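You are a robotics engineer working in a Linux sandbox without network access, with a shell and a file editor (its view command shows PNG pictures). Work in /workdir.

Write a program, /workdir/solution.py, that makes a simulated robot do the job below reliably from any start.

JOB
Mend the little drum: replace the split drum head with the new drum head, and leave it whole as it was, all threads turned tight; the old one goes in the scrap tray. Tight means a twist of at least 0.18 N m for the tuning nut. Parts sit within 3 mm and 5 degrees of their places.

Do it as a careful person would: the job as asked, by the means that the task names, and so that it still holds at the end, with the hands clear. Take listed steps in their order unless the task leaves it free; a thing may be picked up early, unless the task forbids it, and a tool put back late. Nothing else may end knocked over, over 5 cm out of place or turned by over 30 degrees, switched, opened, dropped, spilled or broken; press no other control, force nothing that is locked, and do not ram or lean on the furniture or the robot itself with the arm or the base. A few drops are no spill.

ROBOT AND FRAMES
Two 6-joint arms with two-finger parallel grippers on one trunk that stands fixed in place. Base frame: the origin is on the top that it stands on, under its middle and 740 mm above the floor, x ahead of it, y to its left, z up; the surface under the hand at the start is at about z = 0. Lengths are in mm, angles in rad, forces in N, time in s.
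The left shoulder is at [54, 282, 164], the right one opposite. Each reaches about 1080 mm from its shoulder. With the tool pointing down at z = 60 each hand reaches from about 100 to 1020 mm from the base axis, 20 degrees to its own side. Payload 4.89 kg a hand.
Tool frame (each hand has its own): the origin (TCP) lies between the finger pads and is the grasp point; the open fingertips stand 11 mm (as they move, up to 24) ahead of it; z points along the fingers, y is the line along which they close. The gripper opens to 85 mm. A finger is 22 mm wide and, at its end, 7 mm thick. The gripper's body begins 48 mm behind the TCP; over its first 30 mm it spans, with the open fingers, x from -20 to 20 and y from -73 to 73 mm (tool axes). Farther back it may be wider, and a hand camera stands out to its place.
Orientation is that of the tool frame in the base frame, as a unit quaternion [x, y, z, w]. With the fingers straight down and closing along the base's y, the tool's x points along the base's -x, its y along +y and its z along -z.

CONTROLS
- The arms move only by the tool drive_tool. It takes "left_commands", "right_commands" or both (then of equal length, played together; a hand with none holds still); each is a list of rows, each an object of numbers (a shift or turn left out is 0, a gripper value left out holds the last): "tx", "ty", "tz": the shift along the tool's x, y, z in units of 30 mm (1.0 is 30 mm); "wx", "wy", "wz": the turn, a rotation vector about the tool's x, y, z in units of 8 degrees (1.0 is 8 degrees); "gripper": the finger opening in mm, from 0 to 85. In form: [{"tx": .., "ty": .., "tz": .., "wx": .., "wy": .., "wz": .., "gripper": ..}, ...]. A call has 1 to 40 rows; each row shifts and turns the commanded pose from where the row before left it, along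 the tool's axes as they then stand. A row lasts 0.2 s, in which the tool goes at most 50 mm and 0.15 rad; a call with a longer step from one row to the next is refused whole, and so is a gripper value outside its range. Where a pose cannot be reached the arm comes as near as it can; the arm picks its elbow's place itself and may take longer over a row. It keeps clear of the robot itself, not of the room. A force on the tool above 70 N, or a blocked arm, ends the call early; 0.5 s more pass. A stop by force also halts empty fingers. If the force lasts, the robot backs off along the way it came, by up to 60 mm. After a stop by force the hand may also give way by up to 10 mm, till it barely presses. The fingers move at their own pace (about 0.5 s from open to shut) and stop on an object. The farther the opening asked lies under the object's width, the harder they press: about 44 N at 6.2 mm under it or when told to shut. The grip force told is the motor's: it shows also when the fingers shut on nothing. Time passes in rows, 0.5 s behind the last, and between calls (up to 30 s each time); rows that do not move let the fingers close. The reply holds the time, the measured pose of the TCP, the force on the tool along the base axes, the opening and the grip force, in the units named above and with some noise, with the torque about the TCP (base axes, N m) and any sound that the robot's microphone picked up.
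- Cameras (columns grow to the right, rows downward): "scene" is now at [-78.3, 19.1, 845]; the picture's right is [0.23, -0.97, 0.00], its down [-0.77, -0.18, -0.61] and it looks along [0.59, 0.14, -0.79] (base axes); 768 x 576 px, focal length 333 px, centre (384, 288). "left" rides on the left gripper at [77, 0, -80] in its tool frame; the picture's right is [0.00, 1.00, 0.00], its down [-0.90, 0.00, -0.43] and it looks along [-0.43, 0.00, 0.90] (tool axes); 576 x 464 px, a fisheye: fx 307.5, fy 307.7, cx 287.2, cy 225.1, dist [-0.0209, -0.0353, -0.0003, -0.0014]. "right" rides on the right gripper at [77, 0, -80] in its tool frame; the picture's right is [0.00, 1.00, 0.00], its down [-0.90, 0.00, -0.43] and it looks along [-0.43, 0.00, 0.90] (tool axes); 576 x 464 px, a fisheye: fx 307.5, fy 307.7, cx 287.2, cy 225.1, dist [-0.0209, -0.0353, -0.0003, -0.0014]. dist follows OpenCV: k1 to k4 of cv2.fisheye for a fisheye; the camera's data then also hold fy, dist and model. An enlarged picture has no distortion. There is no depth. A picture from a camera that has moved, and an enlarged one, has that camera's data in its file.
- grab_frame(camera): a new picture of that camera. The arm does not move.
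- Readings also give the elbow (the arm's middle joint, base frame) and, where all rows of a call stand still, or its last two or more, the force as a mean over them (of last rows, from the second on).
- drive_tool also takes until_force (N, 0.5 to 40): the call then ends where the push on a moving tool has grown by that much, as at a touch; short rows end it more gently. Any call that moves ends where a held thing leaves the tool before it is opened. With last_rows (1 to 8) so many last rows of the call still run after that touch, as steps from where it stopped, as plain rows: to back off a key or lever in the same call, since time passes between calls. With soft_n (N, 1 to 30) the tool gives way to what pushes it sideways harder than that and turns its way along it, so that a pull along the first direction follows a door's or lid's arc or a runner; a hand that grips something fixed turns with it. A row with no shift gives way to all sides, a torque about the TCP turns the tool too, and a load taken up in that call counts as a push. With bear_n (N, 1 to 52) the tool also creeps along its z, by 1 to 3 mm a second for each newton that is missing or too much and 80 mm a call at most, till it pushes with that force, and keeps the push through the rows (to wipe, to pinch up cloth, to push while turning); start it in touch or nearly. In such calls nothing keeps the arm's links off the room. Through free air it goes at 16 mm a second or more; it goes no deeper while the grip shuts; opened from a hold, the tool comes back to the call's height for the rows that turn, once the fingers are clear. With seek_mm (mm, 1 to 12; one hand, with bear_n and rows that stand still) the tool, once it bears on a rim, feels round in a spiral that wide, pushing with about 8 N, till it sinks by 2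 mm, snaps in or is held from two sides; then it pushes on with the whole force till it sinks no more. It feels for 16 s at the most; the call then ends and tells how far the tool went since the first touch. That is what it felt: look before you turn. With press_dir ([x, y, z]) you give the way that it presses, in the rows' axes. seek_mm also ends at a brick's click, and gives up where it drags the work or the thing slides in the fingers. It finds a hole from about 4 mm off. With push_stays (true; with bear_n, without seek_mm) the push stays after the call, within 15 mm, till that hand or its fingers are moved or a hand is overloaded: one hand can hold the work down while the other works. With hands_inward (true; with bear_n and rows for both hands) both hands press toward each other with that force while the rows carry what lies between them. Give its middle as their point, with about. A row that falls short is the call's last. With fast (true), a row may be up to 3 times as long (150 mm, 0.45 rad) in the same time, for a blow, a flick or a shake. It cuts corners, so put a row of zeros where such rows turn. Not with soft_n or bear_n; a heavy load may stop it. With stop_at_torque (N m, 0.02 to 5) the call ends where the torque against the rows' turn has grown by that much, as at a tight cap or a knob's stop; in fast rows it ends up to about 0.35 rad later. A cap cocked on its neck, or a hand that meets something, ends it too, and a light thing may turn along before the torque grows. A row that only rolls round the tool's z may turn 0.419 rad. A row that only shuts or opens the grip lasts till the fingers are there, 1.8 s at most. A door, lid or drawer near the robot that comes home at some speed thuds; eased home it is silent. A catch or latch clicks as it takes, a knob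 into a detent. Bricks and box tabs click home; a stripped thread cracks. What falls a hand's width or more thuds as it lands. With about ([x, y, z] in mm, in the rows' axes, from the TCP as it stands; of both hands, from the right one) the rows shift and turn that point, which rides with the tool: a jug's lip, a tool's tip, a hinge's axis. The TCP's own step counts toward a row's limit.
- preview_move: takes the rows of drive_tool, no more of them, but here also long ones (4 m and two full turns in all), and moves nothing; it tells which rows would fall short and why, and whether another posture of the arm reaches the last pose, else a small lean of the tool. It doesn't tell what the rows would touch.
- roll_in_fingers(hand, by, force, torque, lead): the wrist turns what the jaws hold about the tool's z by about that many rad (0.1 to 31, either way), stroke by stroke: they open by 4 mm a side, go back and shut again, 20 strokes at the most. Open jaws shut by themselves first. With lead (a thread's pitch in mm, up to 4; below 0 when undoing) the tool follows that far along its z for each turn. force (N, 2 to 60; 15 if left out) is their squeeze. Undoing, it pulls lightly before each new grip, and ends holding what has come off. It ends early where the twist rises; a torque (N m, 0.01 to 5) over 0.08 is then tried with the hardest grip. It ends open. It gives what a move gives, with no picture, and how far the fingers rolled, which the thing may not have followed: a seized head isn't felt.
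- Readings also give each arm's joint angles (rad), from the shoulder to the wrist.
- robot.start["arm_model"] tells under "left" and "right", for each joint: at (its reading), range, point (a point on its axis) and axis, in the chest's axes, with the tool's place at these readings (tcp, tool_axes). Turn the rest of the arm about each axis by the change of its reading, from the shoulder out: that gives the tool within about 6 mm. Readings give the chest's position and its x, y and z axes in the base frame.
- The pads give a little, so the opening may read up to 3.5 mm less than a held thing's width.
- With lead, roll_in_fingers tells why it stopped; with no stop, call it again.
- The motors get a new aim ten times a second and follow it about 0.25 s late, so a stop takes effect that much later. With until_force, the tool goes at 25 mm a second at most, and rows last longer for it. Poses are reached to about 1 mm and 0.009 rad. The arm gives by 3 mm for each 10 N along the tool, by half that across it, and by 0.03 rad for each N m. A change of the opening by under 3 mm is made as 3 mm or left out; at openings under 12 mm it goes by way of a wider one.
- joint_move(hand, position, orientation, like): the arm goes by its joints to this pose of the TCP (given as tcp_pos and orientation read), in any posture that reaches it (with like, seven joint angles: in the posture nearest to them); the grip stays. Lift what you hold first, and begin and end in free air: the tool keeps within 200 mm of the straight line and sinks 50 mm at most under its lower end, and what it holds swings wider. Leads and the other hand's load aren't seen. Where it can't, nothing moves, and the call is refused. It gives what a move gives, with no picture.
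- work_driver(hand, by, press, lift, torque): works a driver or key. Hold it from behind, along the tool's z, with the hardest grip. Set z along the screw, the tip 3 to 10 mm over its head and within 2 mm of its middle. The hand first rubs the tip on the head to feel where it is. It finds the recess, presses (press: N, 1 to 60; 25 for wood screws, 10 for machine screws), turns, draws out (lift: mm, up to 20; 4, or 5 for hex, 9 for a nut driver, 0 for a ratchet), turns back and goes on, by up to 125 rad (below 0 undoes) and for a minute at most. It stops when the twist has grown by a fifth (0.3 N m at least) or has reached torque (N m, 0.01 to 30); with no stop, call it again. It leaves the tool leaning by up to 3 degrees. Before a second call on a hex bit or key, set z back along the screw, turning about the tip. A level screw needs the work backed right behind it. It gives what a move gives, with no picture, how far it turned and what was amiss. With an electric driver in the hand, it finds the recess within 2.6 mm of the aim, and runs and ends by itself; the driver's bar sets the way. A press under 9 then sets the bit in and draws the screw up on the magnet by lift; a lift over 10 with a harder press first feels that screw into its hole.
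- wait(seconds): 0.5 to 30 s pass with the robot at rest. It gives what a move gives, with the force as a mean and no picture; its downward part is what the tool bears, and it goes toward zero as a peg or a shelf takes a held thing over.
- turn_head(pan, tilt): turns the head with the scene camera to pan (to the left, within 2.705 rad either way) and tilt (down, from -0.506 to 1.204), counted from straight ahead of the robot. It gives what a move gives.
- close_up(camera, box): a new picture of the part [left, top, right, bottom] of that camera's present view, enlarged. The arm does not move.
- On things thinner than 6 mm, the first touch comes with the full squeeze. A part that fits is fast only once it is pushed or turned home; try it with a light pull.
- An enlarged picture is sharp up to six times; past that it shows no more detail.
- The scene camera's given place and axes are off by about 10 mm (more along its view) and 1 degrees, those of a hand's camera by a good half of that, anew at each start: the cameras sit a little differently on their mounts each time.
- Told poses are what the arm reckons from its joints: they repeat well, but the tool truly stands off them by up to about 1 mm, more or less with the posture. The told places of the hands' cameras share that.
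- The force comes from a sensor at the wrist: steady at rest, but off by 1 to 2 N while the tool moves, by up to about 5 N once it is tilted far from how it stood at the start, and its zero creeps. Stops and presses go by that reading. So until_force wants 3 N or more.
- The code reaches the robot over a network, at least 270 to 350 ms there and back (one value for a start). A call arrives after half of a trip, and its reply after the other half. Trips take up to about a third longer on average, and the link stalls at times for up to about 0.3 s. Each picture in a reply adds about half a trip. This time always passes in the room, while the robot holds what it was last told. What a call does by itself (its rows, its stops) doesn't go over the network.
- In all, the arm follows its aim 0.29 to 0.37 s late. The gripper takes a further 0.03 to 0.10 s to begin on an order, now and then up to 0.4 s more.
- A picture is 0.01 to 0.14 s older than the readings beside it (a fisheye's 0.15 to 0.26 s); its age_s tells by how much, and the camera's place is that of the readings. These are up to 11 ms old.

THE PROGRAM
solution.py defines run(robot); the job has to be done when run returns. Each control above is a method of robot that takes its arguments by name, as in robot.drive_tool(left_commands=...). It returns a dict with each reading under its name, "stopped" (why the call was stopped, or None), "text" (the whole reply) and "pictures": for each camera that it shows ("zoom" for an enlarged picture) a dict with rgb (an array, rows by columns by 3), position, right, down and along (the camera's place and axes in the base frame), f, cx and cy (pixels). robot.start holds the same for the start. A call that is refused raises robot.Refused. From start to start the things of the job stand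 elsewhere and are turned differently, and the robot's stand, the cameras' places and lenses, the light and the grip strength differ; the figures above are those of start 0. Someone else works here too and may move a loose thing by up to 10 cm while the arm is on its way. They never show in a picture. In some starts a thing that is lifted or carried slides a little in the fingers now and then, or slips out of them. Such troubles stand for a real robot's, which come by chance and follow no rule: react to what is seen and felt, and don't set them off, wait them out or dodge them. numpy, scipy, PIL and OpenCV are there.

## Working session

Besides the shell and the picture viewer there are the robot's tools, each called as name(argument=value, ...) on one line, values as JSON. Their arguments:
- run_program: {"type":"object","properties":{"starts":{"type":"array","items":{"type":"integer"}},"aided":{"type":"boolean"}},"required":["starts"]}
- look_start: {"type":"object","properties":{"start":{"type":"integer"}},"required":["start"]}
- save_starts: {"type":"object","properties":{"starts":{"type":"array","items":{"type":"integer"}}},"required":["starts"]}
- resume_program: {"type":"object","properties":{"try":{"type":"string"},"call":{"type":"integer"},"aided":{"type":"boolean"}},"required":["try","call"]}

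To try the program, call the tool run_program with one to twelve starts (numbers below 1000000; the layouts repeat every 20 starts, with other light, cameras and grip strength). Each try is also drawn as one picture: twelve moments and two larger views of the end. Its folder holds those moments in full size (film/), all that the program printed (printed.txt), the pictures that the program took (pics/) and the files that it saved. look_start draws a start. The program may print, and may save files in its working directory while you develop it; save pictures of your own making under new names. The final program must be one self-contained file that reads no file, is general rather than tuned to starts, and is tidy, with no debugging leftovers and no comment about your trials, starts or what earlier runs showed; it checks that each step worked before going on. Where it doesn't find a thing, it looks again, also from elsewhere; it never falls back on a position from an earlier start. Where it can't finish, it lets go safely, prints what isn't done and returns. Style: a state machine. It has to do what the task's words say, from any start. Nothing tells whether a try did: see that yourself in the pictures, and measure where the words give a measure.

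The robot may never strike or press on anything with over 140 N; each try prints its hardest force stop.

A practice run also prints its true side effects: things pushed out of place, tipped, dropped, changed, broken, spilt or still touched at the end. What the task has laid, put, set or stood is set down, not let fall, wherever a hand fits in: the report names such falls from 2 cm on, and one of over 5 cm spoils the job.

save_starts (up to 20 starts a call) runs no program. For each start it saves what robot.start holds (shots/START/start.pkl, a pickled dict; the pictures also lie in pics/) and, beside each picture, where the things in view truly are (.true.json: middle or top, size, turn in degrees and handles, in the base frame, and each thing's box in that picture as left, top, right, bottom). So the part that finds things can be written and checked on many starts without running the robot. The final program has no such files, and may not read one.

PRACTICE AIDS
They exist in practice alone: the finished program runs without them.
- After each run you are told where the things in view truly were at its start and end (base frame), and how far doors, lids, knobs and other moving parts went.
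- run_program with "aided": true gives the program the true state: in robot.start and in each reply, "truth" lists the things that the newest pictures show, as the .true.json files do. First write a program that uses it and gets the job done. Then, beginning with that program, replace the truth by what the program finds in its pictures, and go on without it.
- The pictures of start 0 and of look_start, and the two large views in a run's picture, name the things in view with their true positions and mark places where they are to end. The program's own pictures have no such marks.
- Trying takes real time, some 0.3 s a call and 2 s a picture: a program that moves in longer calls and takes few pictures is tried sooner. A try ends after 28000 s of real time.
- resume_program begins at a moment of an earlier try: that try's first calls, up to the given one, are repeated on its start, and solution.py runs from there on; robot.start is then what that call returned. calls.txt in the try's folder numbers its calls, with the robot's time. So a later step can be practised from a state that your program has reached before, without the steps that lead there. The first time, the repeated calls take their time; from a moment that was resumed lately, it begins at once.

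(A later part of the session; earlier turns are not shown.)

```bash
cd /workdir && cat p_hand.py p_ring.py
```

```text
# ---------------------------------------------------------------- the left hand: getting about and looking

class Scout:
    """Takes the left hand and its camera about the table."""

    def __init__(self, arms, room):
        self.arms, self.room = arms, room
        self.mount = np.zeros(6)
        self.lens = self.frame()
        self.lens.place = self.lens.carrier.T @ (self.lens.place - arms.pose('left')[:3])
        self.lens.axes = self.lens.carrier.T @ self.lens.axes

    def frame(self):
        picture = self.arms.do('grab_frame', camera='left')['pictures']['left']
        return View(picture, tool_axes(self.arms.pose('left')), self.mount)

    def close_up(self, middle, reach):
        """An enlarged picture of what lies within reach of this point."""
        tool = self.arms.pose('left')
        rim = np.array([middle + reach * heading(k * math.pi / 6) for k in range(12)])
        pixels = self.lens.project((rim - tool[:3]) @ tool_axes(tool))
        size = np.array(self.lens.rgb.shape[1::-1])
        box = [*np.clip(pixels.min(0), 0, size - 40), *np.clip(pixels.max(0), 40, size)]
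        picture = self.arms.do('close_up', camera='left', box=[int(edge) for edge in box])['pictures']['zoom']
        return View(picture, tool_axes(tool), self.mount)

    def route(self, tools, opening):
        """A clear way up, across and then through these poses that the arm can follow, or None."""
        here, goal = self.arms.pose('left'), tools[0]
        for level in (200.0, 300.0, 390.0):
            first, last = here + lift(max(level - here[2], 0)), goal + lift(max(level - goal[2], 0))
            if min(self.room.clearance('left', first + (last - first) * k / 6, opening) for k in range(1, 6)) < 5:
                continue
            detour = pose(at(WORK_AREA, level + 60), (first[3] + last[3]) / 2)
            for way in ([first, last, *tools], [first, detour, last, *tools]):
                if self.arms.reaches([{'left': tool} for tool in way]):
                    return way[:len(way) - len(tools) + 1]
            return None
        return None

    def travel(self, choices, opening=None):
        """Goes to the first pose of the first choice (a list of poses) that can be done, and returns that choice."""
        for tools in choices:
            way = self.route(tools, opening or self.arms.width('left'))
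            if way:
                stopped = self.arms.move('left', *way, grip=opening)
                if stopped:
                    raise Setback('the left hand was stopped on its way: ' + stopped)
                return tools
        raise Setback('the left hand has no way to where it is needed')

    def hover(self, middle, height=283.0, ahead=37.0, yaw=0.0, opening=85.0):
        """Brings the camera this high over a point, with the TCP `ahead` beyond it, or else as near as it gets."""
        tools = [pose(middle + UP * (height + more - CAMERA_UP) + ahead * heading(yaw + aside), yaw + aside)
                 for more in (0, 90) for aside in (0.0, -0.9, 0.9, -1.8, 1.8)]
        toward = arm_heading('left', middle)
        tools += [pose(middle + UP * (height - CAMERA_UP) - back * heading(toward), toward) for back in (40, 110, 180)]
        self.travel([[tool] for tool in tools if self.room.clearance('left', tool, 85) > 5], opening)

    def look(self, middle, reach, **stance):
        self.hover(middle, **stance)
        return self.close_up(middle, reach)

    def tour(self, near):
        """Wide pictures of the table: from over this place first, then from all over."""
        stands = sorted(LOOKOUTS, key=lambda stand: np.linalg.norm(np.subtract(stand, near[:2])))
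        for stand in [np.clip(near[:2], (280, -250), (520, 450))] + stands:
            self.hover(at(stand, 0), height=450.0, ahead=CAMERA_BACK)
            yield self.frame()

    def locate(self, name, near, z, edge, bars=None, **stance):
        """Middle of a round edge at height z; with bars (their height, their shape), also the direction of the first."""
        guess, tour = at(near, z), self.tour(near)
        for attempt in range(9):
            view = self.look(guess, 135.0, yaw=(0.0, 0.0, -1.2, 1.2)[attempt % 4], **stance)
            rough = find_circle(view, guess, z, edge, 110.0)
            middle = None if rough is None else fit_circle(view, rough, edge)
            if middle is not None and np.linalg.norm((middle - guess)[:2]) < 20:
                angle = bars_turn(view, middle, *bars) if bars else 0.0
                if angle is not None:
                    return middle, angle, view
            elif rough is not None:
                guess = rough
            else:
                rough = find_circle(next(tour, view), near, z, edge, 170.0)
                guess = guess if rough is None else rough
        raise Setback(f'the {name} is not to be seen')

    def calibrate(self, drum):
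        """Finds how the camera sits on the hand from the nuts on the drum; gives the drum's pose and wide pictures."""
        middle, sightings, frames = at(drum, NUT_TOP), [], []
        for yaw, height, ahead in ((0, 380, 20), (1.5, 283, 37), (0, 200, 60), (-1.5, 283, 37)):
            view = self.look(middle, 140.0, yaw=yaw, height=height, ahead=ahead)
            frames.append(self.frame())
            nuts = [nut for nut in find_nuts(view, middle, NUT_TOP, 150.0)
                    if abs(np.linalg.norm(nut - middle) - STUD_CIRCLE) < 40]
            sightings += [(view, nut, view.project(nut)) for nut in nuts]
            if len(nuts) == 3:
                middle = np.mean(nuts, 0)
        if len(sightings) < 9:
            raise Setback('the nuts on the drum are not to be seen')
        angle = np.angle(sum(complex(*(nut - middle)[:2]) ** 3 for _, nut, _ in sightings)) / 3

        def misses(q):
            studs, out = stud_places(q[6:], NUT_TOP), []
            for seen_in, _, pixel in sightings:
                seen_in.set_mount(q[:6])
                off = seen_in.on_plane(pixel, NUT_TOP) - studs
                out += list(off[np.linalg.norm(off, axis=1).argmin(), :2])
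            return np.append(out, q[:6] / (80, 80, 80, 0.1, 0.1, 0.1))

        fit = least_squares(misses, [*self.mount, *middle[:2], angle], x_scale=[1] * 3 + [0.003] * 3 + [1, 1, 0.01],
                            loss='soft_l1', f_scale=0.3)
        if np.percentile(np.abs(fit.fun), 85) > 0.6:
            raise Setback('the pictures of the drum do not agree')
        self.mount = fit.x[:6]
        for frame in frames:
            frame.set_mount(self.mount)
        return fit.x[6:], frames


# ---------------------------------------------------------------- carrying a ring between both hands

class Cradle:
    """Two hands that face each other across a ring, each with its open fingers as a V against the ring's wall.

    A station is where the ring is: the middle of its underside, and the direction in which the left hand stands."""

    def __init__(self, ring, lean):
        self.ring, self.lean = ring, lean
        self.opening = 20.0 if lean else 40.0
        slant, upright = abs(math.sin(lean)), math.cos(lean)
        higher = max(ring.reach, ring.floor + (self.opening + FINGER_THICKNESS) * slant)
        self.lowest = higher - (self.opening + FINGER_THICKNESS) * slant
        self.overlap = ring.wall - max(higher, 0)
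        self.contact = ring.wall - self.overlap / 2
        self.back = fingertip(self.opening) - (self.contact - higher + self.opening / 2 * slant) / upright
        aside = (self.opening - self.overlap * slant) / 2 / upright
        self.touch = math.sqrt(ring.radius ** 2 - aside ** 2) + FINGER_HALF_WIDTH

    def poses(self, station, gap):
        """Both hands' poses with this gap between the fingers and the ring."""
        out = heading(station[3])
        middle = station[:3] + UP * self.contact + turn(out * self.lean) @ UP * self.back
        return {'left': pose(middle + out * (self.touch + gap), station[3] - math.pi, out * self.lean),
                'right': pose(middle - out * (self.touch + gap), station[3], out * self.lean)}

    def ways(self, coming, going=()):
        """The poses of coming by these stations, closing on the ring, and going by those."""
        halves = [station for pair in zip(going, going[1:]) for station in (sum(pair) / 2, pair[1])]
        return [self.poses(station, 8) for station in coming] + [self.poses(station, -4) for station in coming[-1:] + halves]

    def clearance(self, room, station, handled):
        return min(room.clearance(hand, tool, self.opening, [handled]) for hand, tool in self.poses(station, 8).items())

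    def passes_shoulders(self, stations):
        for station in (step for pair in zip(stations, stations[1:]) for step in between(*pair)):
            lines = np.vstack([shoulder_line(hand, tool) for hand, tool in self.poses(station, 0).items()])
            side = max(np.linalg.norm(lines - station[:2], axis=1).min() - self.ring.span, 0)
            if math.hypot(side, SHOULDER_HEIGHT - station[2] - HEAD_HEIGHT) < SHOULDER_RADIUS:
                return False
        return True

    def exits(self, room, source, handled):
        """Clear ways up from a station: straight, or first sideways and low, out from under a shoulder."""
        if self.passes_shoulders([source, aloft(source)]):
            yield [aloft(source)]
            return
        away = source[:2] - min(ARM_BASES.values(), key=lambda base: np.linalg.norm(source[:2] - base))
        circle = self.ring.span * np.array([heading(k * math.pi / 12) for k in range(24)])
        raised = source + (0, 0, LIFT_OFF, 0)
        for reach, aside in itertools.product((50, 80, 110), (0.0, 0.5, -0.5)):
            out = raised + np.append(reach * heading(math.atan2(away[1], away[0]) + aside), 0)
            if (self.passes_shoulders([raised, out, aloft(out)]) and room.gap(out[:3] + circle, [handled]).min() > 6
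                    and all(self.clearance(room, step, handled) > 2 for step in between(raised, out))):
                yield [out, aloft(out)]


def aloft(station):
    return np.array([station[0], station[1], CARRY_LEVEL, station[3]])


def detours(station):
    """Ways down to a station: straight, or by the middle of the table."""
    return [aloft(station), station], [aloft([*WORK_AREA, 0, station[3]]), aloft(station), station]


def between(first, last):
    """Stations along the straight way from one to another."""
    count = math.ceil(max(np.linalg.norm((last - first)[:3]) / 22, abs(last[3] - first[3]) / 0.1, 1))
    return [first + (last - first) * k / count for k in range(1, count + 1)]


class Carrier:
    """Lifts a ring with both hands and sets it down elsewhere."""

    def __init__(self, arms, room):
        self.arms, self.room = arms, room
        self.cradle = self.station = None
        self.gap, self.holding = 0.0, False
        self.unloaded, self.offsets = {}, {}
        self.trail, self.balked = [], []

    def plan(self, ring, pairs, handled, least=0.0):
        """The most upright cradle that both arms can bring from their rests to a source and on to its target.

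        `handled` names what the fingers may touch at either. Gives the cradle with the stations to come by and those
        to go by; the source ends the first, the target the second."""
        pairs = list(pairs)
        for lean in LEANS:
            cradle, comings = Cradle(ring, lean), {}
            for source, target in pairs if cradle.overlap > 3.5 else ():
                if (min(map(cradle.clearance, [self.room] * 2, (source, target), handled)) < least
                        or any(lean == tried and np.linalg.norm((source - station) * (1, 1, 1, 100)) < 12
                               for tried, station in self.balked)):
                    continue
                if tuple(source) not in comings:
                    coming = next((way for way in detours(source) if self.arms.reaches(cradle.ways(way))), None)
                    comings[tuple(source)] = coming, list(cradle.exits(self.room, source, handled[0]))[:2] if coming else []
                coming, exits = comings[tuple(source)]
                for going in (out + on for out in exits for on in detours(target)):
                    if cradle.passes_shoulders(going) and self.arms.reaches(cradle.ways(coming, going)):
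                        return cradle, coming, going
        self.balked = []
        raise Setback(f'the hands find no way to carry the {ring.name}')

    def balk(self, reason):
        """The setback for a way that the arms could not follow; it is not planned again."""
        self.balked.append((self.cradle.lean, self.trail[0]))
        return Setback(reason)

    def loads(self):
        """The weaker hand's push on the ring, and the upward force and the tilting moment that the ring gives back."""
        out = heading(self.station[3])
        forces = {hand: self.arms.force(hand) - self.unloaded[hand] for hand in HANDS}
        return (min(forces['left'] @ out, -forces['right'] @ out), sum(forces.values())[2],
                sum(self.arms.moment(hand) for hand in HANDS) @ out)

    def shift(self, station):
        ways = [self.cradle.poses(step, self.gap) for step in between(self.station, station)]
        stopped = self.arms.follow(ways, afresh=False)
        self.station = station
        if stopped:
            self.station = station - np.append(sum(self.arms.aims[hand] - self.arms.pose(hand) for hand in HANDS)[:3] / 2, 0)
            raise self.balk('the hands were stopped: ' + stopped)
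        if self.loads()[0] < 2.0:
            raise self.balk('the hands feel nothing between them')

    def tend(self):
        """Keeps up the squeeze, and puts the hands back to how they stood to the ring when they took it."""
        nominal = self.cradle.poses(self.station, 0)
        for hand in HANDS:
            self.arms.aims[hand][:3] += (self.arms.pose(hand) - nominal[hand])[:3] - self.offsets[hand]
        self.gap -= np.clip((SQUEEZE - self.loads()[0]) / 5.0, -1.0, 1.5)
        self.shift(self.station)

    def convey(self, stations):
        """Carries the ring by these stations, in legs short enough for the hands to stay in step."""
        for station in stations:
            first = self.station
            count = math.ceil(np.linalg.norm((station - first)[:3]) / 160)
            for k in range(1, count + 1):
                self.shift(first + (station - first) * k / count)
                self.tend()
            self.trail.append(station)

    def take(self, cradle, coming):
        source = coming[-1]
        self.cradle, self.station, self.trail = cradle, source, [source]
        over = cradle.poses(source + (0, 0, 34, 0), 8)
        if self.arms.follow([cradle.poses(station, 8) for station in coming[:-1]] + [over], grip=cradle.opening):
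            raise self.balk('the hands were stopped on their way')
        if self.arms.settle(over, 1.0) > 4:
            raise self.balk('the hands do not get to the ring')
        if self.arms.follow([cradle.poses(source, 8)], step=5, until_force=6):
            raise Setback('the hands met something beside the ring')
        self.arms.settle(cradle.poses(source, 8), 0.8)
        self.unloaded = {hand: self.arms.force(hand) for hand in HANDS}
        self.gap = -2.0
        self.arms.follow([cradle.poses(source, self.gap)], step=2.5)
        while self.loads()[0] < SQUEEZE - 3:
            self.gap -= 1.5
            if self.gap < -8:
                raise Setback('the hands found no ring between them')
            self.arms.follow([cradle.poses(source, self.gap)], afresh=False)
        self.holding = True
        nominal = cradle.poses(source, 0)
        self.offsets = {hand: (self.arms.pose(hand) - nominal[hand])[:3] for hand in HANDS}
        off_middle = heading(source[3]) * (sum(self.offsets.values()) @ heading(source[3])) / 2
        self.offsets = {hand: offset - off_middle for hand, offset in self.offsets.items()}
        for height in (4, 12, LIFT_OFF):
            self.shift(source + (0, 0, height, 0))
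            if self.loads()[1] < -12:
                raise Setback('the ring does not come free')

    def lower(self, target, snug):
        """Lowers the ring step by step till it rests. A snug one has to go over something, and is tried all round."""
        nudges = [np.zeros(4)] + [np.append(radius * heading(k * math.pi / 3 + radius), 0) for radius in (2, 4) for k in range(6)]
        start = 26.0 if snug else 29.0
        target = target + (0, 0, 0 if snug else max(-self.cradle.lowest, 0), 0)
        for nudge in nudges if snug else nudges[:1]:
            self.shift(target + nudge + (0, 0, start, 0))
            self.tend()
            _, free_force, free_moment = self.loads()
            for height in np.arange(start - 3, -5, -3):
                self.shift(target + nudge + (0, 0, height, 0))
                _, force, moment = self.loads()
                if force - free_force > 5 or abs(moment - free_moment) > 0.2:
                    break
            else:
                raise Setback('the ring finds nothing to rest on')
            if height < 3:
                return
            start = min(height + 6, start)
            self.shift(target + nudge + (0, 0, start, 0))
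        raise Setback('the ring does not go down to its place')

    def release(self):
        self.holding = False
        self.arms.follow([self.cradle.poses(self.station + (0, 0, 2, 0), 4)], step=2.5, afresh=False)
        self.arms.follow([self.cradle.poses(self.station + (0, 0, 30, 0), 4)], step=10)
        self.arms.follow([self.cradle.poses(aloft(self.station), 8)])

    def put_back(self):
        """After a setback: returns a ring that is still held to where it came from."""
        if self.holding and self.loads()[0] > 2.0:
            try:
                source, *passed = self.trail
                self.convey(passed[::-1])
                self.lower(source, True)
            except Setback:
                pass
        if self.holding:
            self.release()
```

```bash
cd /workdir && cat p_nut.py
```

```text
# ---------------------------------------------------------------- handling the tuning nuts

def nearest_yaws(yaw=0.0, count=12):
    """Yaws all round, the nearest to this one first."""
    return [yaw + k * 2 * math.pi / count for k in sorted(range(1 - count // 2, count // 2 + 1), key=abs)]


def wrist_yaw(place, yaw):
    """The same direction as `yaw`, counted so that the left wrist is within its range at this place."""
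    middle = arm_heading('left', place)
    return middle + np.clip(wrap(yaw - middle), -WRIST_RANGE - 0.1, WRIST_RANGE + 0.1)


def finger_grip(tips, yaw, pitch, width):
    """The pose in which the fingertips, shut on this width, end at this point."""
    tool = pitched(tips, wrist_yaw(tips, yaw), pitch)
    return tool - pose(tool_axes(tool)[:, 2] * fingertip(width))


def barrel_grips(end):
    """Grips on the barrel of a nut that stands on its head, pitched so that tipping the hand lays it down."""
    return [finger_grip(end - UP * 12, yaw, TIPPED + math.radians(85), 2 * BARREL_RADIUS) for yaw in nearest_yaws()]


def side_grips(end, axis):
    """Grips on the head of a lying nut: one pitched so that tipping the hand stands it up, and two from above."""
    toward, head = math.atan2(-axis[1], -axis[0]), end + axis * (NUT_LENGTH - 5)
    return [finger_grip(head + tool_axes(pitched(head, yaw, pitch))[:, 2] * 6, yaw, pitch, 2 * NUT_RADIUS)
            for yaw, pitch in ((toward, TIPPED + math.acos(axis[2])), (toward, 0.0), (toward + math.pi, 0.0))]


def resting_height(axis):
    """Height of the barrel's end when a nut with this axis touches the table."""
    rims = ((0.0, BARREL_RADIUS), (NUT_BARREL, NUT_RADIUS), (NUT_LENGTH, NUT_RADIUS))
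    return max(radius * math.hypot(axis[0], axis[1]) - along * axis[2] for along, radius in rims)


class NutHand:
    """What the left hand does with a nut."""

    def __init__(self, scout):
        self.scout, self.arms, self.room = scout, scout.arms, scout.room
        self.carrying, self.origin = False, None

    def has_nut(self):
        return 22.0 < self.arms.width('left') < 29.0

    def come_down(self, tools, opening, handled=(), above=24.0):
        """Takes the first of these poses that is clear, and feels down to it from above with the jaws open."""
        clear = [(self.room.clearance('left', tool, opening, handled), tool) for tool in tools]
        tools = [tool for gap, tool in sorted(clear, key=lambda pair: -min(pair[0], 8.0)) if gap > -4]
        over, tool = self.scout.travel([[tool + lift(above), tool] for tool in tools], opening)
        self.arms.settle({'left': over})
        if self.arms.move('left', tool, step=5, until_force=5):
            raise Setback('the fingers met something on their way to the nut')
        return tool

    def leave(self, height=45.0):
        self.arms.grip('left', NUT_WIDE)
        self.carrying = False
        self.arms.move('left', self.arms.pose('left') + lift(height))

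    def sweep(self, stud):
        """The yaws between which the hand makes its strokes over this stud."""
        yaws = arm_heading('left', stud) + np.linspace(-WRIST_RANGE, WRIST_RANGE, 29)
        tools = [pose(at(stud, NUT_TOP + OVER_NUT), yaw) for yaw in yaws]
        labels, count = ndimage.label([self.room.clearance('left', tool, NUT_LOOSE, ['drum']) > 3 for tool in tools])
        free = yaws[labels == np.bincount(labels)[1:].argmax() + 1] if count else yaws[:1]
        if free[-1] - free[0] < 1.4:
            raise Setback('the hand has no room to turn at the nut')
        spare = max(free[-1] - free[0] - STROKE, 0) / 2
        return free[0] + spare, free[-1] - spare

    def regrip(self, stud, height, yaw):
        """Opens the jaws round the nut and rolls them to this yaw; gives the rows that centre and shut them again."""
        self.arms.drive({'left': [{'gripper': NUT_LOOSE}] + roll_rows(self.arms.pose('left')[3] - yaw)})
        return [row_between(self.arms.pose('left'), pose(at(stud, height), yaw)), {}, {'gripper': NUT_SHUT}]

    def screw_rows(self, angle, step=ROLL_STEP):
        """Rows that turn the nut (above 0: in) and follow its thread."""
        return roll_rows(angle / 2, step) + [{'tz': float(angle / 2 / math.pi * PITCH / 30)}] + roll_rows(angle / 2, step)

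    def pulls_off(self):
        """Pulls lightly; a nut that is on its thread holds, and the hand goes back."""
        before = self.arms.pose('left')
        self.arms.move('left', before + lift(6), step=2, until_force=3.5)
        if self.arms.pose('left')[2] > before[2] + 3:
            return True
        self.arms.move('left', before + lift(0.3))
        return False

    def draw_off(self, stud):
        """Lifts a nut that is off its thread clear of the stud, twisting it where it binds."""
        yaw = self.arms.pose('left')[3]
        inward = math.copysign(0.4, arm_heading('left', stud) - yaw)
        for k in range(4):
            if not self.arms.move('left', pose(at(stud, NUT_TOP + OVER_NUT + 24), yaw + k * inward), step=2, until_force=5):
                return
        raise Setback('the nut binds on its stud')

    def unscrew(self, stud):
        """Ends with the nut in the hand, above its stud."""
        low, high = self.sweep(stud)
        height, turned = NUT_TOP + OVER_NUT, 0.0
        self.come_down([pose(at(stud, height), low)], NUT_LOOSE + 5, ['drum'])
        self.arms.grip('left', NUT_SHUT)
        while self.has_nut() and turned < 75:
            rows = self.regrip(stud, height, low) if turned else []
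            stopped = self.arms.drive({'left': rows + self.screw_rows(low - high)})
            if stopped:
                raise Setback('the hand was stopped at the nut: ' + stopped)
            turned += high - low
            height += (high - low) / 2 / math.pi * PITCH
            if turned > 39 and self.has_nut() and self.pulls_off():
                self.draw_off(self.arms.pose('left'))
                self.carrying, self.origin = True, None
                return
        raise Setback('the nut does not come off in the fingers')

    def start_on(self, stud):
        """Puts the held nut on this stud and turns it till its thread has caught; gives how far it has turned, and where."""
        low, high = self.sweep(stud)
        over = pose(at(stud, NUT_TOP + OVER_NUT + 22), high)
        self.scout.travel([[over]])
        for _ in range(3):
            if not self.has_nut():
                raise Setback('the nut has slipped out of the fingers')
            self.arms.settle({'left': over})
            if not self.arms.move('left', over + lift(-22), step=2, until_force=10):
                raise Setback('the nut found no stud')
            if self.arms.pose('left')[2] > NUT_TOP + OVER_NUT + 9.5:
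                self.arms.do('drive_tool', left_commands=[{}] * 3, bear_n=5, seek_mm=5)
            self.arms.drive({'left': self.screw_rows(high - low)}, stop_at_torque=0.2)
            tool = self.arms.pose('left')
            if self.has_nut() and not self.pulls_off():
                self.carrying = False
                return high - tool[3], tool[:3]
            self.draw_off(tool)
            self.arms.drive({'left': roll_rows(self.arms.pose('left')[3] - high)})
        raise Setback('the nut does not catch its thread')

    def run_down(self, stud, angle):
        """Turns the nut that the hand is on further in, by this angle or till it bears."""
        low, high = self.sweep(stud)
        while angle > 0.5:
            stroke = min(angle, high - low)
            height = NUT_TOP + OVER_NUT + 0.7 + angle / 2 / math.pi * PITCH
            self.arms.drive({'left': self.regrip(stud, height, low + stroke)})
            if not self.has_nut():
                raise Setback('the fingers have lost the nut on its stud')
            if self.arms.drive({'left': self.screw_rows(stroke)}, stop_at_torque=0.12):
                break
            angle -= stroke

    def tighten(self, stud):
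        """Turns the nut by one stroke at the most; gives the twist that it then takes, and how far it went."""
        low, high = self.sweep(stud)
        self.come_down([pose(at(stud, NUT_TOP + OVER_NUT + 0.5), high)], NUT_LOOSE + 5, ['drum'])
        unloaded = self.arms.moment('left')[2]
        self.arms.grip('left', NUT_SHUT - 3)
        if not self.has_nut():
            raise Setback('the fingers find no nut to tighten')
        twist = 0.0
        if self.arms.drive({'left': roll_rows(high - low - 0.7, 0.15)}, stop_at_torque=0.15):
            last = max(low, self.arms.pose('left')[3] - 1.7)
            for _ in range(int((self.arms.pose('left')[3] - last) / 0.08)):
                self.arms.drive({'left': roll_rows(0.08)})
                twist = max(twist, self.arms.moment('left')[2] - unloaded)
                if twist >= TIGHT:
                    break
        turned = high - self.arms.pose('left')[3]
        self.leave()
        return twist, turned

    def set_down(self, places):
        """Stands the held nut upright at the first of these places that the hand can get to; gives the place."""
        tools = [pose(at(place, NUT_LENGTH + OVER_NUT), yaw) for place in places for yaw in nearest_yaws(count=4)]
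        return self.put(tool for tool in tools if self.room.clearance('left', tool, NUT_WIDE) > 10)[:2]

    def put(self, tools):
        """Lowers the held nut toward the first of these poses that can be had, till it touches, and lets go."""
        _, tool = self.scout.travel([tool + lift(14), tool] for tool in tools)
        if self.arms.width('left') < 11 or not self.arms.move('left', tool + lift(-8), step=3, until_force=3.5):
            self.leave()
            raise Setback('the nut has slipped out of the fingers')
        self.leave()
        return tool

    def pick(self, end, axis, handled):
        """Takes an upright nut by its head, and lifts it."""
        top = end + axis * (NUT_LENGTH + OVER_NUT)
        self.come_down([pose(top, wrist_yaw(top, yaw)) for yaw in nearest_yaws()], NUT_WIDE, handled)
        self.arms.grip('left', NUT_SHUT)
        if not self.has_nut():
            raise Setback('the fingers closed on no nut')
        self.carrying, self.origin = True, None

    def tip_over(self, end, axis, handled, places):
        """Brings a nut a step nearer to upright: from its head onto its side, or from its side onto its barrel.

        Where the hand has no room to stand it up, it lays it elsewhere. Gives the nut's new place."""
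        inverted = axis[2] < -0.9
        thickness = 2 * (BARREL_RADIUS if inverted else NUT_RADIUS)
        tool = self.come_down(barrel_grips(end) if inverted else side_grips(end, axis), NUT_LOOSE + 5, handled, above=34.0)
        self.arms.grip('left', thickness - 6.5)
        if abs(self.arms.width('left') - thickness) > 3.5:
            raise Setback('the fingers closed on no nut')
        pitch = TIPPED if tool[4:].any() else 0.0
        tool = self.arms.pose('left')
        self.carrying, self.origin = True, tool
        held, along = (end - tool[:3]) @ tool_axes(tool), axis @ tool_axes(tool)
        self.arms.move('left', tool + lift(60))

        def endings():
            for place, aside in itertools.product(places, (1.6, -1.6, 2.1, -2.1, 2.6, -2.6, 1.2, -1.2, 0.5, -0.5)):
                final = pitched(np.zeros(3), arm_heading('left', place) + aside, pitch)
                way = tool_axes(final) @ along
                rest = at(place - way * NUT_BARREL, resting_height(way))
                final[:3] = rest - tool_axes(final) @ held
                tools = [final] if way[2] > 0.9 else [final, side_grips(rest, way)[0]]
                if all(self.room.clearance('left', one, NUT_WIDE) > least for one, least in zip(tools, (2, 8))):
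                    yield final

        tool = self.put(endings())
        return (tool[:3] + tool_axes(tool) @ (held + along * NUT_BARREL))[:2]
```

```bash
cd /workdir && cat p_job.py
```

```text
# ---------------------------------------------------------------- the job

class Mender:
    """The job as a state machine. Each state looks before it acts, checks what it did, and gives the next state."""

    STEPS = {'survey': 'finding the drum, the new head and the tray',
             'nuts_off': 'taking the tuning nuts off',
             'hoop_off': 'taking the hoop off',
             'old_head_out': 'putting the split head in the scrap tray',
             'new_head_on': 'putting the new head on',
             'seat_head': 'seating the new head',
             'hoop_on': 'putting the hoop back',
             'seat_hoop': 'seating the hoop',
             'nuts_on': 'putting the tuning nuts back',
             'tighten': 'tightening the tuning nuts',
             'inspect': 'checking the finished drum'}

    def __init__(self, robot):
        self.arms, self.room = Arms(robot), Room()
        self.scout = Scout(self.arms, self.room)
        self.nuts, self.carrier = NutHand(self.scout), Carrier(self.arms, self.room)
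        self.drum = self.new_head = self.tray = self.hoop = None
        self.loose, self.mounted, self.stray, self.scrapped = [], [], None, False

    # ---- what is known

    def note_drum(self, middle, angle):
        """Notes the drum's pose, keeping the studs' numbers as they were."""
        known = 0.0 if self.drum is None else self.drum[2]
        self.drum = np.array([middle[0], middle[1], known + wrap(angle - known, THIRD)])
        self.room.things['drum'] = [post(middle, 89, 117)] + [post(stud, 15, 128) for stud in self.studs()]

    def note_hoop(self, middle, angle):
        self.hoop = np.array([middle[0], middle[1], angle])
        self.room.things['hoop'] = [post(middle, 89, 21)] + [post(ear, 14, 4) for ear in stud_places(self.hoop, 0)]

    def note_new_head(self, middle):
        self.new_head = middle[:2]
        self.room.things['new head'] = [post(middle, 88, 45)]

    def note_tray(self, tray):
        self.tray = tray
        self.room.things['tray'] = [post(tray, TRAY_HALF + 2, TRAY_TOP, corner=12, yaw=tray[2])]

    def note_nuts(self, places):
        self.loose = list(places)
        self.room.things['nuts'] = [post(place, 15, 29) for place in places]

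    def studs(self):
        return stud_places(self.drum, NUT_TOP)

    def drum_stations(self, z, leeway=(0.0,)):
        """The ways for two hands to stand at the drum between its studs."""
        return [station for more in leeway
                for station in self.stations(self.drum, z, [self.drum[2] + math.pi / 2 + k * THIRD + more for k in range(3)])]

    @staticmethod
    def stations(xy, z, directions):
        """Stations at a place, those with the hands most nearly side by side first."""
        asides = sorted((wrap(direction - math.pi / 2, math.pi) for direction in directions), key=abs)
        return [np.array([xy[0], xy[1], z, math.pi / 2 + aside]) for aside in asides if abs(aside) < 1.3]

    def hoop_stations(self):
        """Stations at which the hoop can lie on the table, the roomiest near the drum first."""
        places = self.room.places(15.0)
        reaches = [base_distance(places, [hand]) for hand in HANDS]
        places = places[(np.min(reaches, 0) > 290) & (np.max(reaches, 0) < 940)]
        room = self.room.gap(places, ['hoop']) - HOOP.radius
        places, room = places[room > 8], room[room > 8]
        rated = []
        for aside in (0.0, 0.35, -0.35, 0.7, -0.7):
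            ears = [(STUD_CIRCLE + 5) * heading(aside + k * math.pi / 3) for k in range(6)]
            fingers = [118 * heading(aside + side * math.pi / 2 + more) for side in (-1, 1) for more in (-0.2, 0.2)]
            spare = np.minimum(room, self.room.gap(places[:, None] + (ears + fingers), ['hoop']).min(1) - 10)
            worth = np.minimum(spare, 35) - 0.03 * np.linalg.norm(places[:, :2] - self.drum[:2], axis=1) - 10 * abs(aside)
            rated += [(value, np.append(place, math.pi / 2 + aside)) for value, place, gap in zip(worth, places, spare) if gap > 2]
        chosen = []
        for _, station in sorted(rated, key=lambda pair: -pair[0]):
            if len(chosen) < 14 and all(np.linalg.norm((station - other) * (1, 1, 1, 100)) > 40 for other in chosen):
                chosen.append(station)
        return chosen

    def hoop_moves(self):
        return itertools.product(self.drum_stations(HOOP_SEAT), self.hoop_stations())

    def nut_places(self, near):
        """Free places for a nut, the roomiest near this place first."""
        places = self.room.places()
        reach = base_distance(places, ['left'])
        places = places[(reach > 350) & (reach < 680) & (np.linalg.norm(places, axis=1) > 260)]
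        room = np.minimum(self.room.gap(places, ['nuts']), 140)
        for other in self.loose:
            room = np.minimum(room, np.linalg.norm(places[:, :2] - other, axis=1) - 35)
        worth = room - 0.08 * np.linalg.norm(places[:, :2] - near[:2], axis=1)
        chosen = []
        for k in np.argsort(-worth):
            if room[k] > 35 and len(chosen) < 12 and all(np.linalg.norm(places[k] - other) > 45 for other in chosen):
                chosen.append(places[k])
        return chosen

    # ---- looking

    def rest(self, hands=HANDS):
        raised = {hand: self.arms.pose(hand) + lift(max(215 - self.arms.pose(hand)[2], 0)) for hand in HANDS}
        self.arms.follow([raised, {**raised, **{hand: pose(RESTS[hand]) for hand in hands}}])

    def scene(self):
        return View(self.arms.do('grab_frame', camera='scene')['pictures']['scene'])

    def search(self, name, views, finder, near=WORK_AREA):
        """What the finder finds first in these pictures, or else on a tour of the table."""
        for view in itertools.chain(views, self.scout.tour(near)):
            found = finder(view)
            if found is not None:
                return found
        raise Setback(f'the {name} is not to be seen')

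    def see_hoop_on_drum(self, **stance):
        """Looks at the drum with its hoop on; gives the hoop's height over its seat, the ears' places, and the nuts'."""
        top = HOOP_SEAT + HOOP_HEIGHT
        middle, _, view = self.scout.locate('drum', self.drum, top, HOOP_EDGE, **stance)
        nuts = [nut for nut in find_nuts(view, middle, NUT_TOP, 125.0)
                if abs(np.linalg.norm((nut - middle)[:2]) - STUD_CIRCLE) < 7]
        ears = [at(middle, NUT_TOP) + STUD_CIRCLE * heading(angle)
                for angle, shown in bar_angles(view, middle, HOOP_SEAT + EAR_THICKNESS, EARS) if shown > 0.4]
        marks = nuts + [ear for ear in ears if all(np.linalg.norm(ear - nut) > 60 for nut in nuts)]
        if len(marks) < 2:
            raise Setback('the studs are not to be seen')
        self.note_drum(middle, np.angle(sum(complex(*(mark - middle)[:2]) ** 3 for mark in marks)) / 3)

        def by_stud(places):
            return {k: place for k, stud in enumerate(self.studs()) for place in places if np.linalg.norm(place - stud) < 8}

        return middle[2] - top, {**dict(enumerate(self.studs())), **by_stud(marks)}, by_stud(nuts)

    def see_bare_drum(self, z, edge):
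        """Looks at the drum without its hoop; gives how much higher than z this edge lies."""
        middle, angle, _ = self.scout.locate('drum', self.drum, z, edge, (LUG_TOP, LUGS))
        self.note_drum(middle, angle)
        return middle[2] - z

    def see_tray(self):
        """Looks at the tray; tells whether the split head lies in it."""
        view = self.scout.look(at(self.tray, TRAY_TOP), 190.0, height=340.0)
        self.note_tray(self.search('tray', [view], find_tray, self.tray))
        head = find_skin(view, 'split head', TRAY_FLOOR + HEAD_HEIGHT)
        return head is not None and np.linalg.norm(head[:2] - self.tray[:2]) < 35

    def floor_under(self, place):
        """Height of what a nut at this place rests on, and the names of what the fingers may touch there."""
        head = self.room.things['new head'][0]
        if np.linalg.norm(place[:2] - self.drum[:2]) < 80:
            return HEAD_SEAT + HEAD_HEIGHT, ['drum', 'nuts']
        if beside(head, place) < 0:
            return head[-1] - 1, ['new head', 'nuts']
        if beside(self.room.things['tray'][0], place) < -8:
            on_head = self.scrapped and np.linalg.norm(place[:2] - self.tray[:2]) < 85
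            return TRAY_FLOOR + HEAD_HEIGHT * on_head, ['tray', 'nuts']
        return 0.0, ['nuts']

    def find_loose_nut(self, near, others):
        """A nut that is on no stud and none of `others`, as near to this place as may be: its barrel's end and axis."""
        tried = list(others)
        views = itertools.chain([self.scout.look(at(near, 14), 150.0)], self.scout.tour(near))
        for view in views:
            for level in (0.0, BLOCK_SEAT + HEAD_HEIGHT, HEAD_SEAT + HEAD_HEIGHT):
                for spot in brass_spots(view, near, level + 14, 520.0):
                    floor = self.floor_under(spot)[0]
                    seen = view.on_plane(view.project(spot), NUT_TOP - 8)
                    if (abs(floor - level) > 20 or self.room.unknown_by(spot) < -25 or base_distance(spot) < 110
                            or np.linalg.norm(self.studs() - seen, axis=1).min() < 25
                            or any(np.linalg.norm(spot[:2] - place) < 22 for place in tried)):
                        continue
                    tried.append(spot[:2])
                    close = self.scout.look(at(spot, floor + 14), 45.0, height=175.0, ahead=5.0)
                    found = nut_pose(close, at(spot, floor + 14), floor)
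                    if found:
                        return found
        raise Setback('a tuning nut is not to be found')

    def fetch_nut(self, near):
        """Finds a nut that is not one of those noted as standing about, rights it if need be, and takes it."""
        for _ in range(6):
            end, axis = self.find_loose_nut(near, self.loose)
            self.stray = near = (end + axis * NUT_BARREL)[:2]
            handled = self.floor_under(near)[1]
            if axis[2] > 0.9:
                self.nuts.pick(end, axis, handled)
                return
            self.stray = near = self.nuts.tip_over(end, axis, handled, self.nut_places(near))
        raise Setback('a tuning nut does not stay upright')

    def park_nut(self):
        self.note_nuts(self.loose + [self.nuts.set_down(self.nut_places(self.drum))])
        self.stray = None

    # ---- the states

    def survey(self):
        self.rest()
        scene = self.scene()
        drum = self.search('drum', [scene], lambda view: find_skin(view, 'split head', HEAD_SEAT + HEAD_HEIGHT))
        drum, frames = self.scout.calibrate(drum)
        self.note_drum(drum, drum[2])
        frames = list(self.scout.tour(drum)) + frames
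        views = frames + [scene]
        self.note_new_head(self.search('new head', views, lambda view: find_skin(view, 'new head', BLOCK_SEAT + HEAD_HEIGHT)))
        self.note_tray(self.search('tray', views, find_tray))
        self.room.map_table(frames)
        self.rest()
        _, _, going = self.carrier.plan(HOOP, self.hoop_moves(), ('drum', 'hoop'), 3.0)
        self.note_hoop(going[-1], going[-1][3] - math.pi / 2)
        return 'nuts_off'

    def nuts_off(self):
        if self.stray is not None:
            self.fetch_nut(self.stray)
            self.park_nut()
        _, _, nuts = self.see_hoop_on_drum()
        if not nuts:
            if len(self.loose) < 3:
                raise Setback('a tuning nut is unaccounted for')
            return 'hoop_off'
        stud = nuts[min(nuts)]
        self.nuts.unscrew(stud)
        self.stray = stud[:2]
        self.park_nut()
        return 'nuts_off'

    def carry(self, ring, pairs, handled, snug, least=0.0):
        self.rest()
        cradle, coming, going = self.carrier.plan(ring, pairs, handled, least)
        self.carrier.take(cradle, coming)
        self.carrier.convey(going[:-1])
        self.carrier.lower(going[-1], snug)
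        self.carrier.release()
        self.rest(['right'])
        return coming[-1], going[-1]

    def hoop_off(self):
        self.see_hoop_on_drum()
        source, target = self.carry(HOOP, self.hoop_moves(), ('drum', 'hoop'), False)
        self.note_hoop(target, self.drum[2] + target[3] - source[3])
        return 'old_head_out'

    def old_head_out(self):
        self.scrapped = self.see_tray()
        if self.scrapped:
            return 'new_head_on'
        self.see_bare_drum(HEAD_SEAT + HEAD_WALL, HEAD_EDGE)
        corners = [self.tray[2] + corner + aside for aside in LEEWAY for corner in (math.pi / 4, -math.pi / 4)]
        targets = [station for corner in corners for station in self.stations(self.tray, TRAY_FLOOR, [corner])]
        self.carry(OLD_HEAD, itertools.product(self.drum_stations(HEAD_SEAT, LEEWAY), targets), ('drum', 'tray'), False)
        return 'old_head_out'

    def new_head_on(self):
        middle, _, _ = self.scout.locate('new head', self.new_head, BLOCK_SEAT + HEAD_WALL, HEAD_EDGE)
        self.note_new_head(middle)
        self.see_bare_drum(SHELL_TOP, SHELL_EDGE)
        sources = self.stations(middle, BLOCK_SEAT, math.pi / 2 + np.linspace(-0.8, 0.8, 9))
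        self.carry(NEW_HEAD, itertools.product(sources, self.drum_stations(HEAD_SEAT, LEEWAY)), ('new head', 'drum'), True)
        self.room.things['new head'] = [post(middle, 52, 43)]
        return 'seat_head'

    def reseat(self, ring, seat, high, drum):
        """Lifts a ring that has been seen to sit too high, and lowers it afresh over this pose of the drum."""
        offset = np.append(at(self.drum - drum, high), 0)
        self.note_drum(drum, drum[2])
        self.carry(ring, [(station + offset, station) for station in self.drum_stations(seat)], ('drum', 'drum'), True)
        raise Setback(f'the {ring.name} sat askew and has been put on afresh')

    def seat_head(self):
        drum = self.drum
        high = self.see_bare_drum(HEAD_SEAT + HEAD_WALL, HEAD_EDGE)
        if high > 2.5:
            self.reseat(NEW_HEAD, HEAD_SEAT, high, drum)
        return 'hoop_on'

    def hoop_on(self):
        middle, angle, _ = self.scout.locate('hoop', self.hoop, HOOP_HEIGHT, HOOP_EDGE, (EAR_THICKNESS, EARS))
        self.see_bare_drum(HEAD_SEAT + HEAD_WALL, HEAD_EDGE)
        angle = self.hoop[2] + wrap(angle - self.hoop[2], THIRD)
        self.note_hoop(middle, angle)
        sources = self.stations(middle, 0.0, [angle + math.pi / 2 + k * THIRD for k in range(3)])
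        pairs = [(source, target) for source in sources for target in self.drum_stations(HOOP_SEAT)
                 if abs(wrap(angle + target[3] - source[3] - self.drum[2])) < 0.1]
        self.carry(HOOP, pairs, ('hoop', 'drum'), True, -4.0)
        del self.room.things['hoop']
        return 'seat_hoop'

    def seat_hoop(self):
        high, _, _ = self.see_hoop_on_drum()
        if high > 2.5:
            self.reseat(HOOP, HOOP_SEAT, high, self.drum)
        return 'nuts_on'

    def nuts_on(self):
        if self.stray is None:
            self.stray = self.loose[0]
            self.note_nuts(self.loose[1:])
        self.fetch_nut(self.stray)
        _, studs, nuts = self.see_hoop_on_drum(ahead=58.0, opening=None)
        free = [k for k in studs if k not in nuts and k not in self.mounted]
        self.stray = studs[free[0]][:2]
        turned, stud = self.nuts.start_on(studs[free[0]])
        self.mounted.append(free[0])
        self.stray = None
        self.nuts.run_down(stud, RUN_DOWN - turned)
        self.nuts.leave()
        return 'nuts_on' if len(self.mounted) < 3 else 'tighten'

    def tighten(self):
        settled = 0
        for _ in range(6):
            _, studs, _ = self.see_hoop_on_drum()
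            for k in range(3):
                twist, turned = self.nuts.tighten(studs[k])
                settled = (settled + 1 if turned < 0.8 else 1) if twist >= TIGHT_ENOUGH else 0
                if settled == 3:
                    return 'inspect'
        raise Setback('the nuts do not all come tight')

    def inspect(self):
        high, _, nuts = self.see_hoop_on_drum()
        if len(nuts) < 3 or abs(high) > 3:
            raise Setback('the hoop or a nut is not in its place')
        if not self.see_tray():
            raise Setback('the split head is not in the tray')
        return 'done'

    # ---- the machine

    def let_go(self):
        """Sets down whatever the hands hold and takes them out of the way."""
        self.carrier.put_back()
        if self.nuts.carrying and self.arms.width('left') > (22 if self.nuts.origin is None else 11):
            try:
                if self.nuts.origin is None:
                    self.stray = self.nuts.set_down(self.nut_places(self.drum))
                else:
                    self.nuts.put([self.nuts.origin])
            except Setback:
                pass
        if self.arms.pose('left')[2] < 200:
            self.nuts.leave()
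        self.nuts.carrying = False
        self.rest()

    def work(self, state='survey'):
        setbacks = Counter()
        while state != 'done':
            try:
                state = getattr(self, state)()
            except Setback as setback:
                print(f'Setback while {self.STEPS[state]}: {setback}.')
                self.let_go()
                setbacks[state] += 1
                if setbacks[state] > 5:
                    steps = list(self.STEPS)
                    print('Not done: ' + '; '.join(self.STEPS[step] for step in steps[steps.index(state):]) + '.')
                    return
        self.rest()
        print('The drum has its new head, its nuts are tight, and the split head is in the scrap tray.')


def run(robot):
    Mender(robot).work()
```

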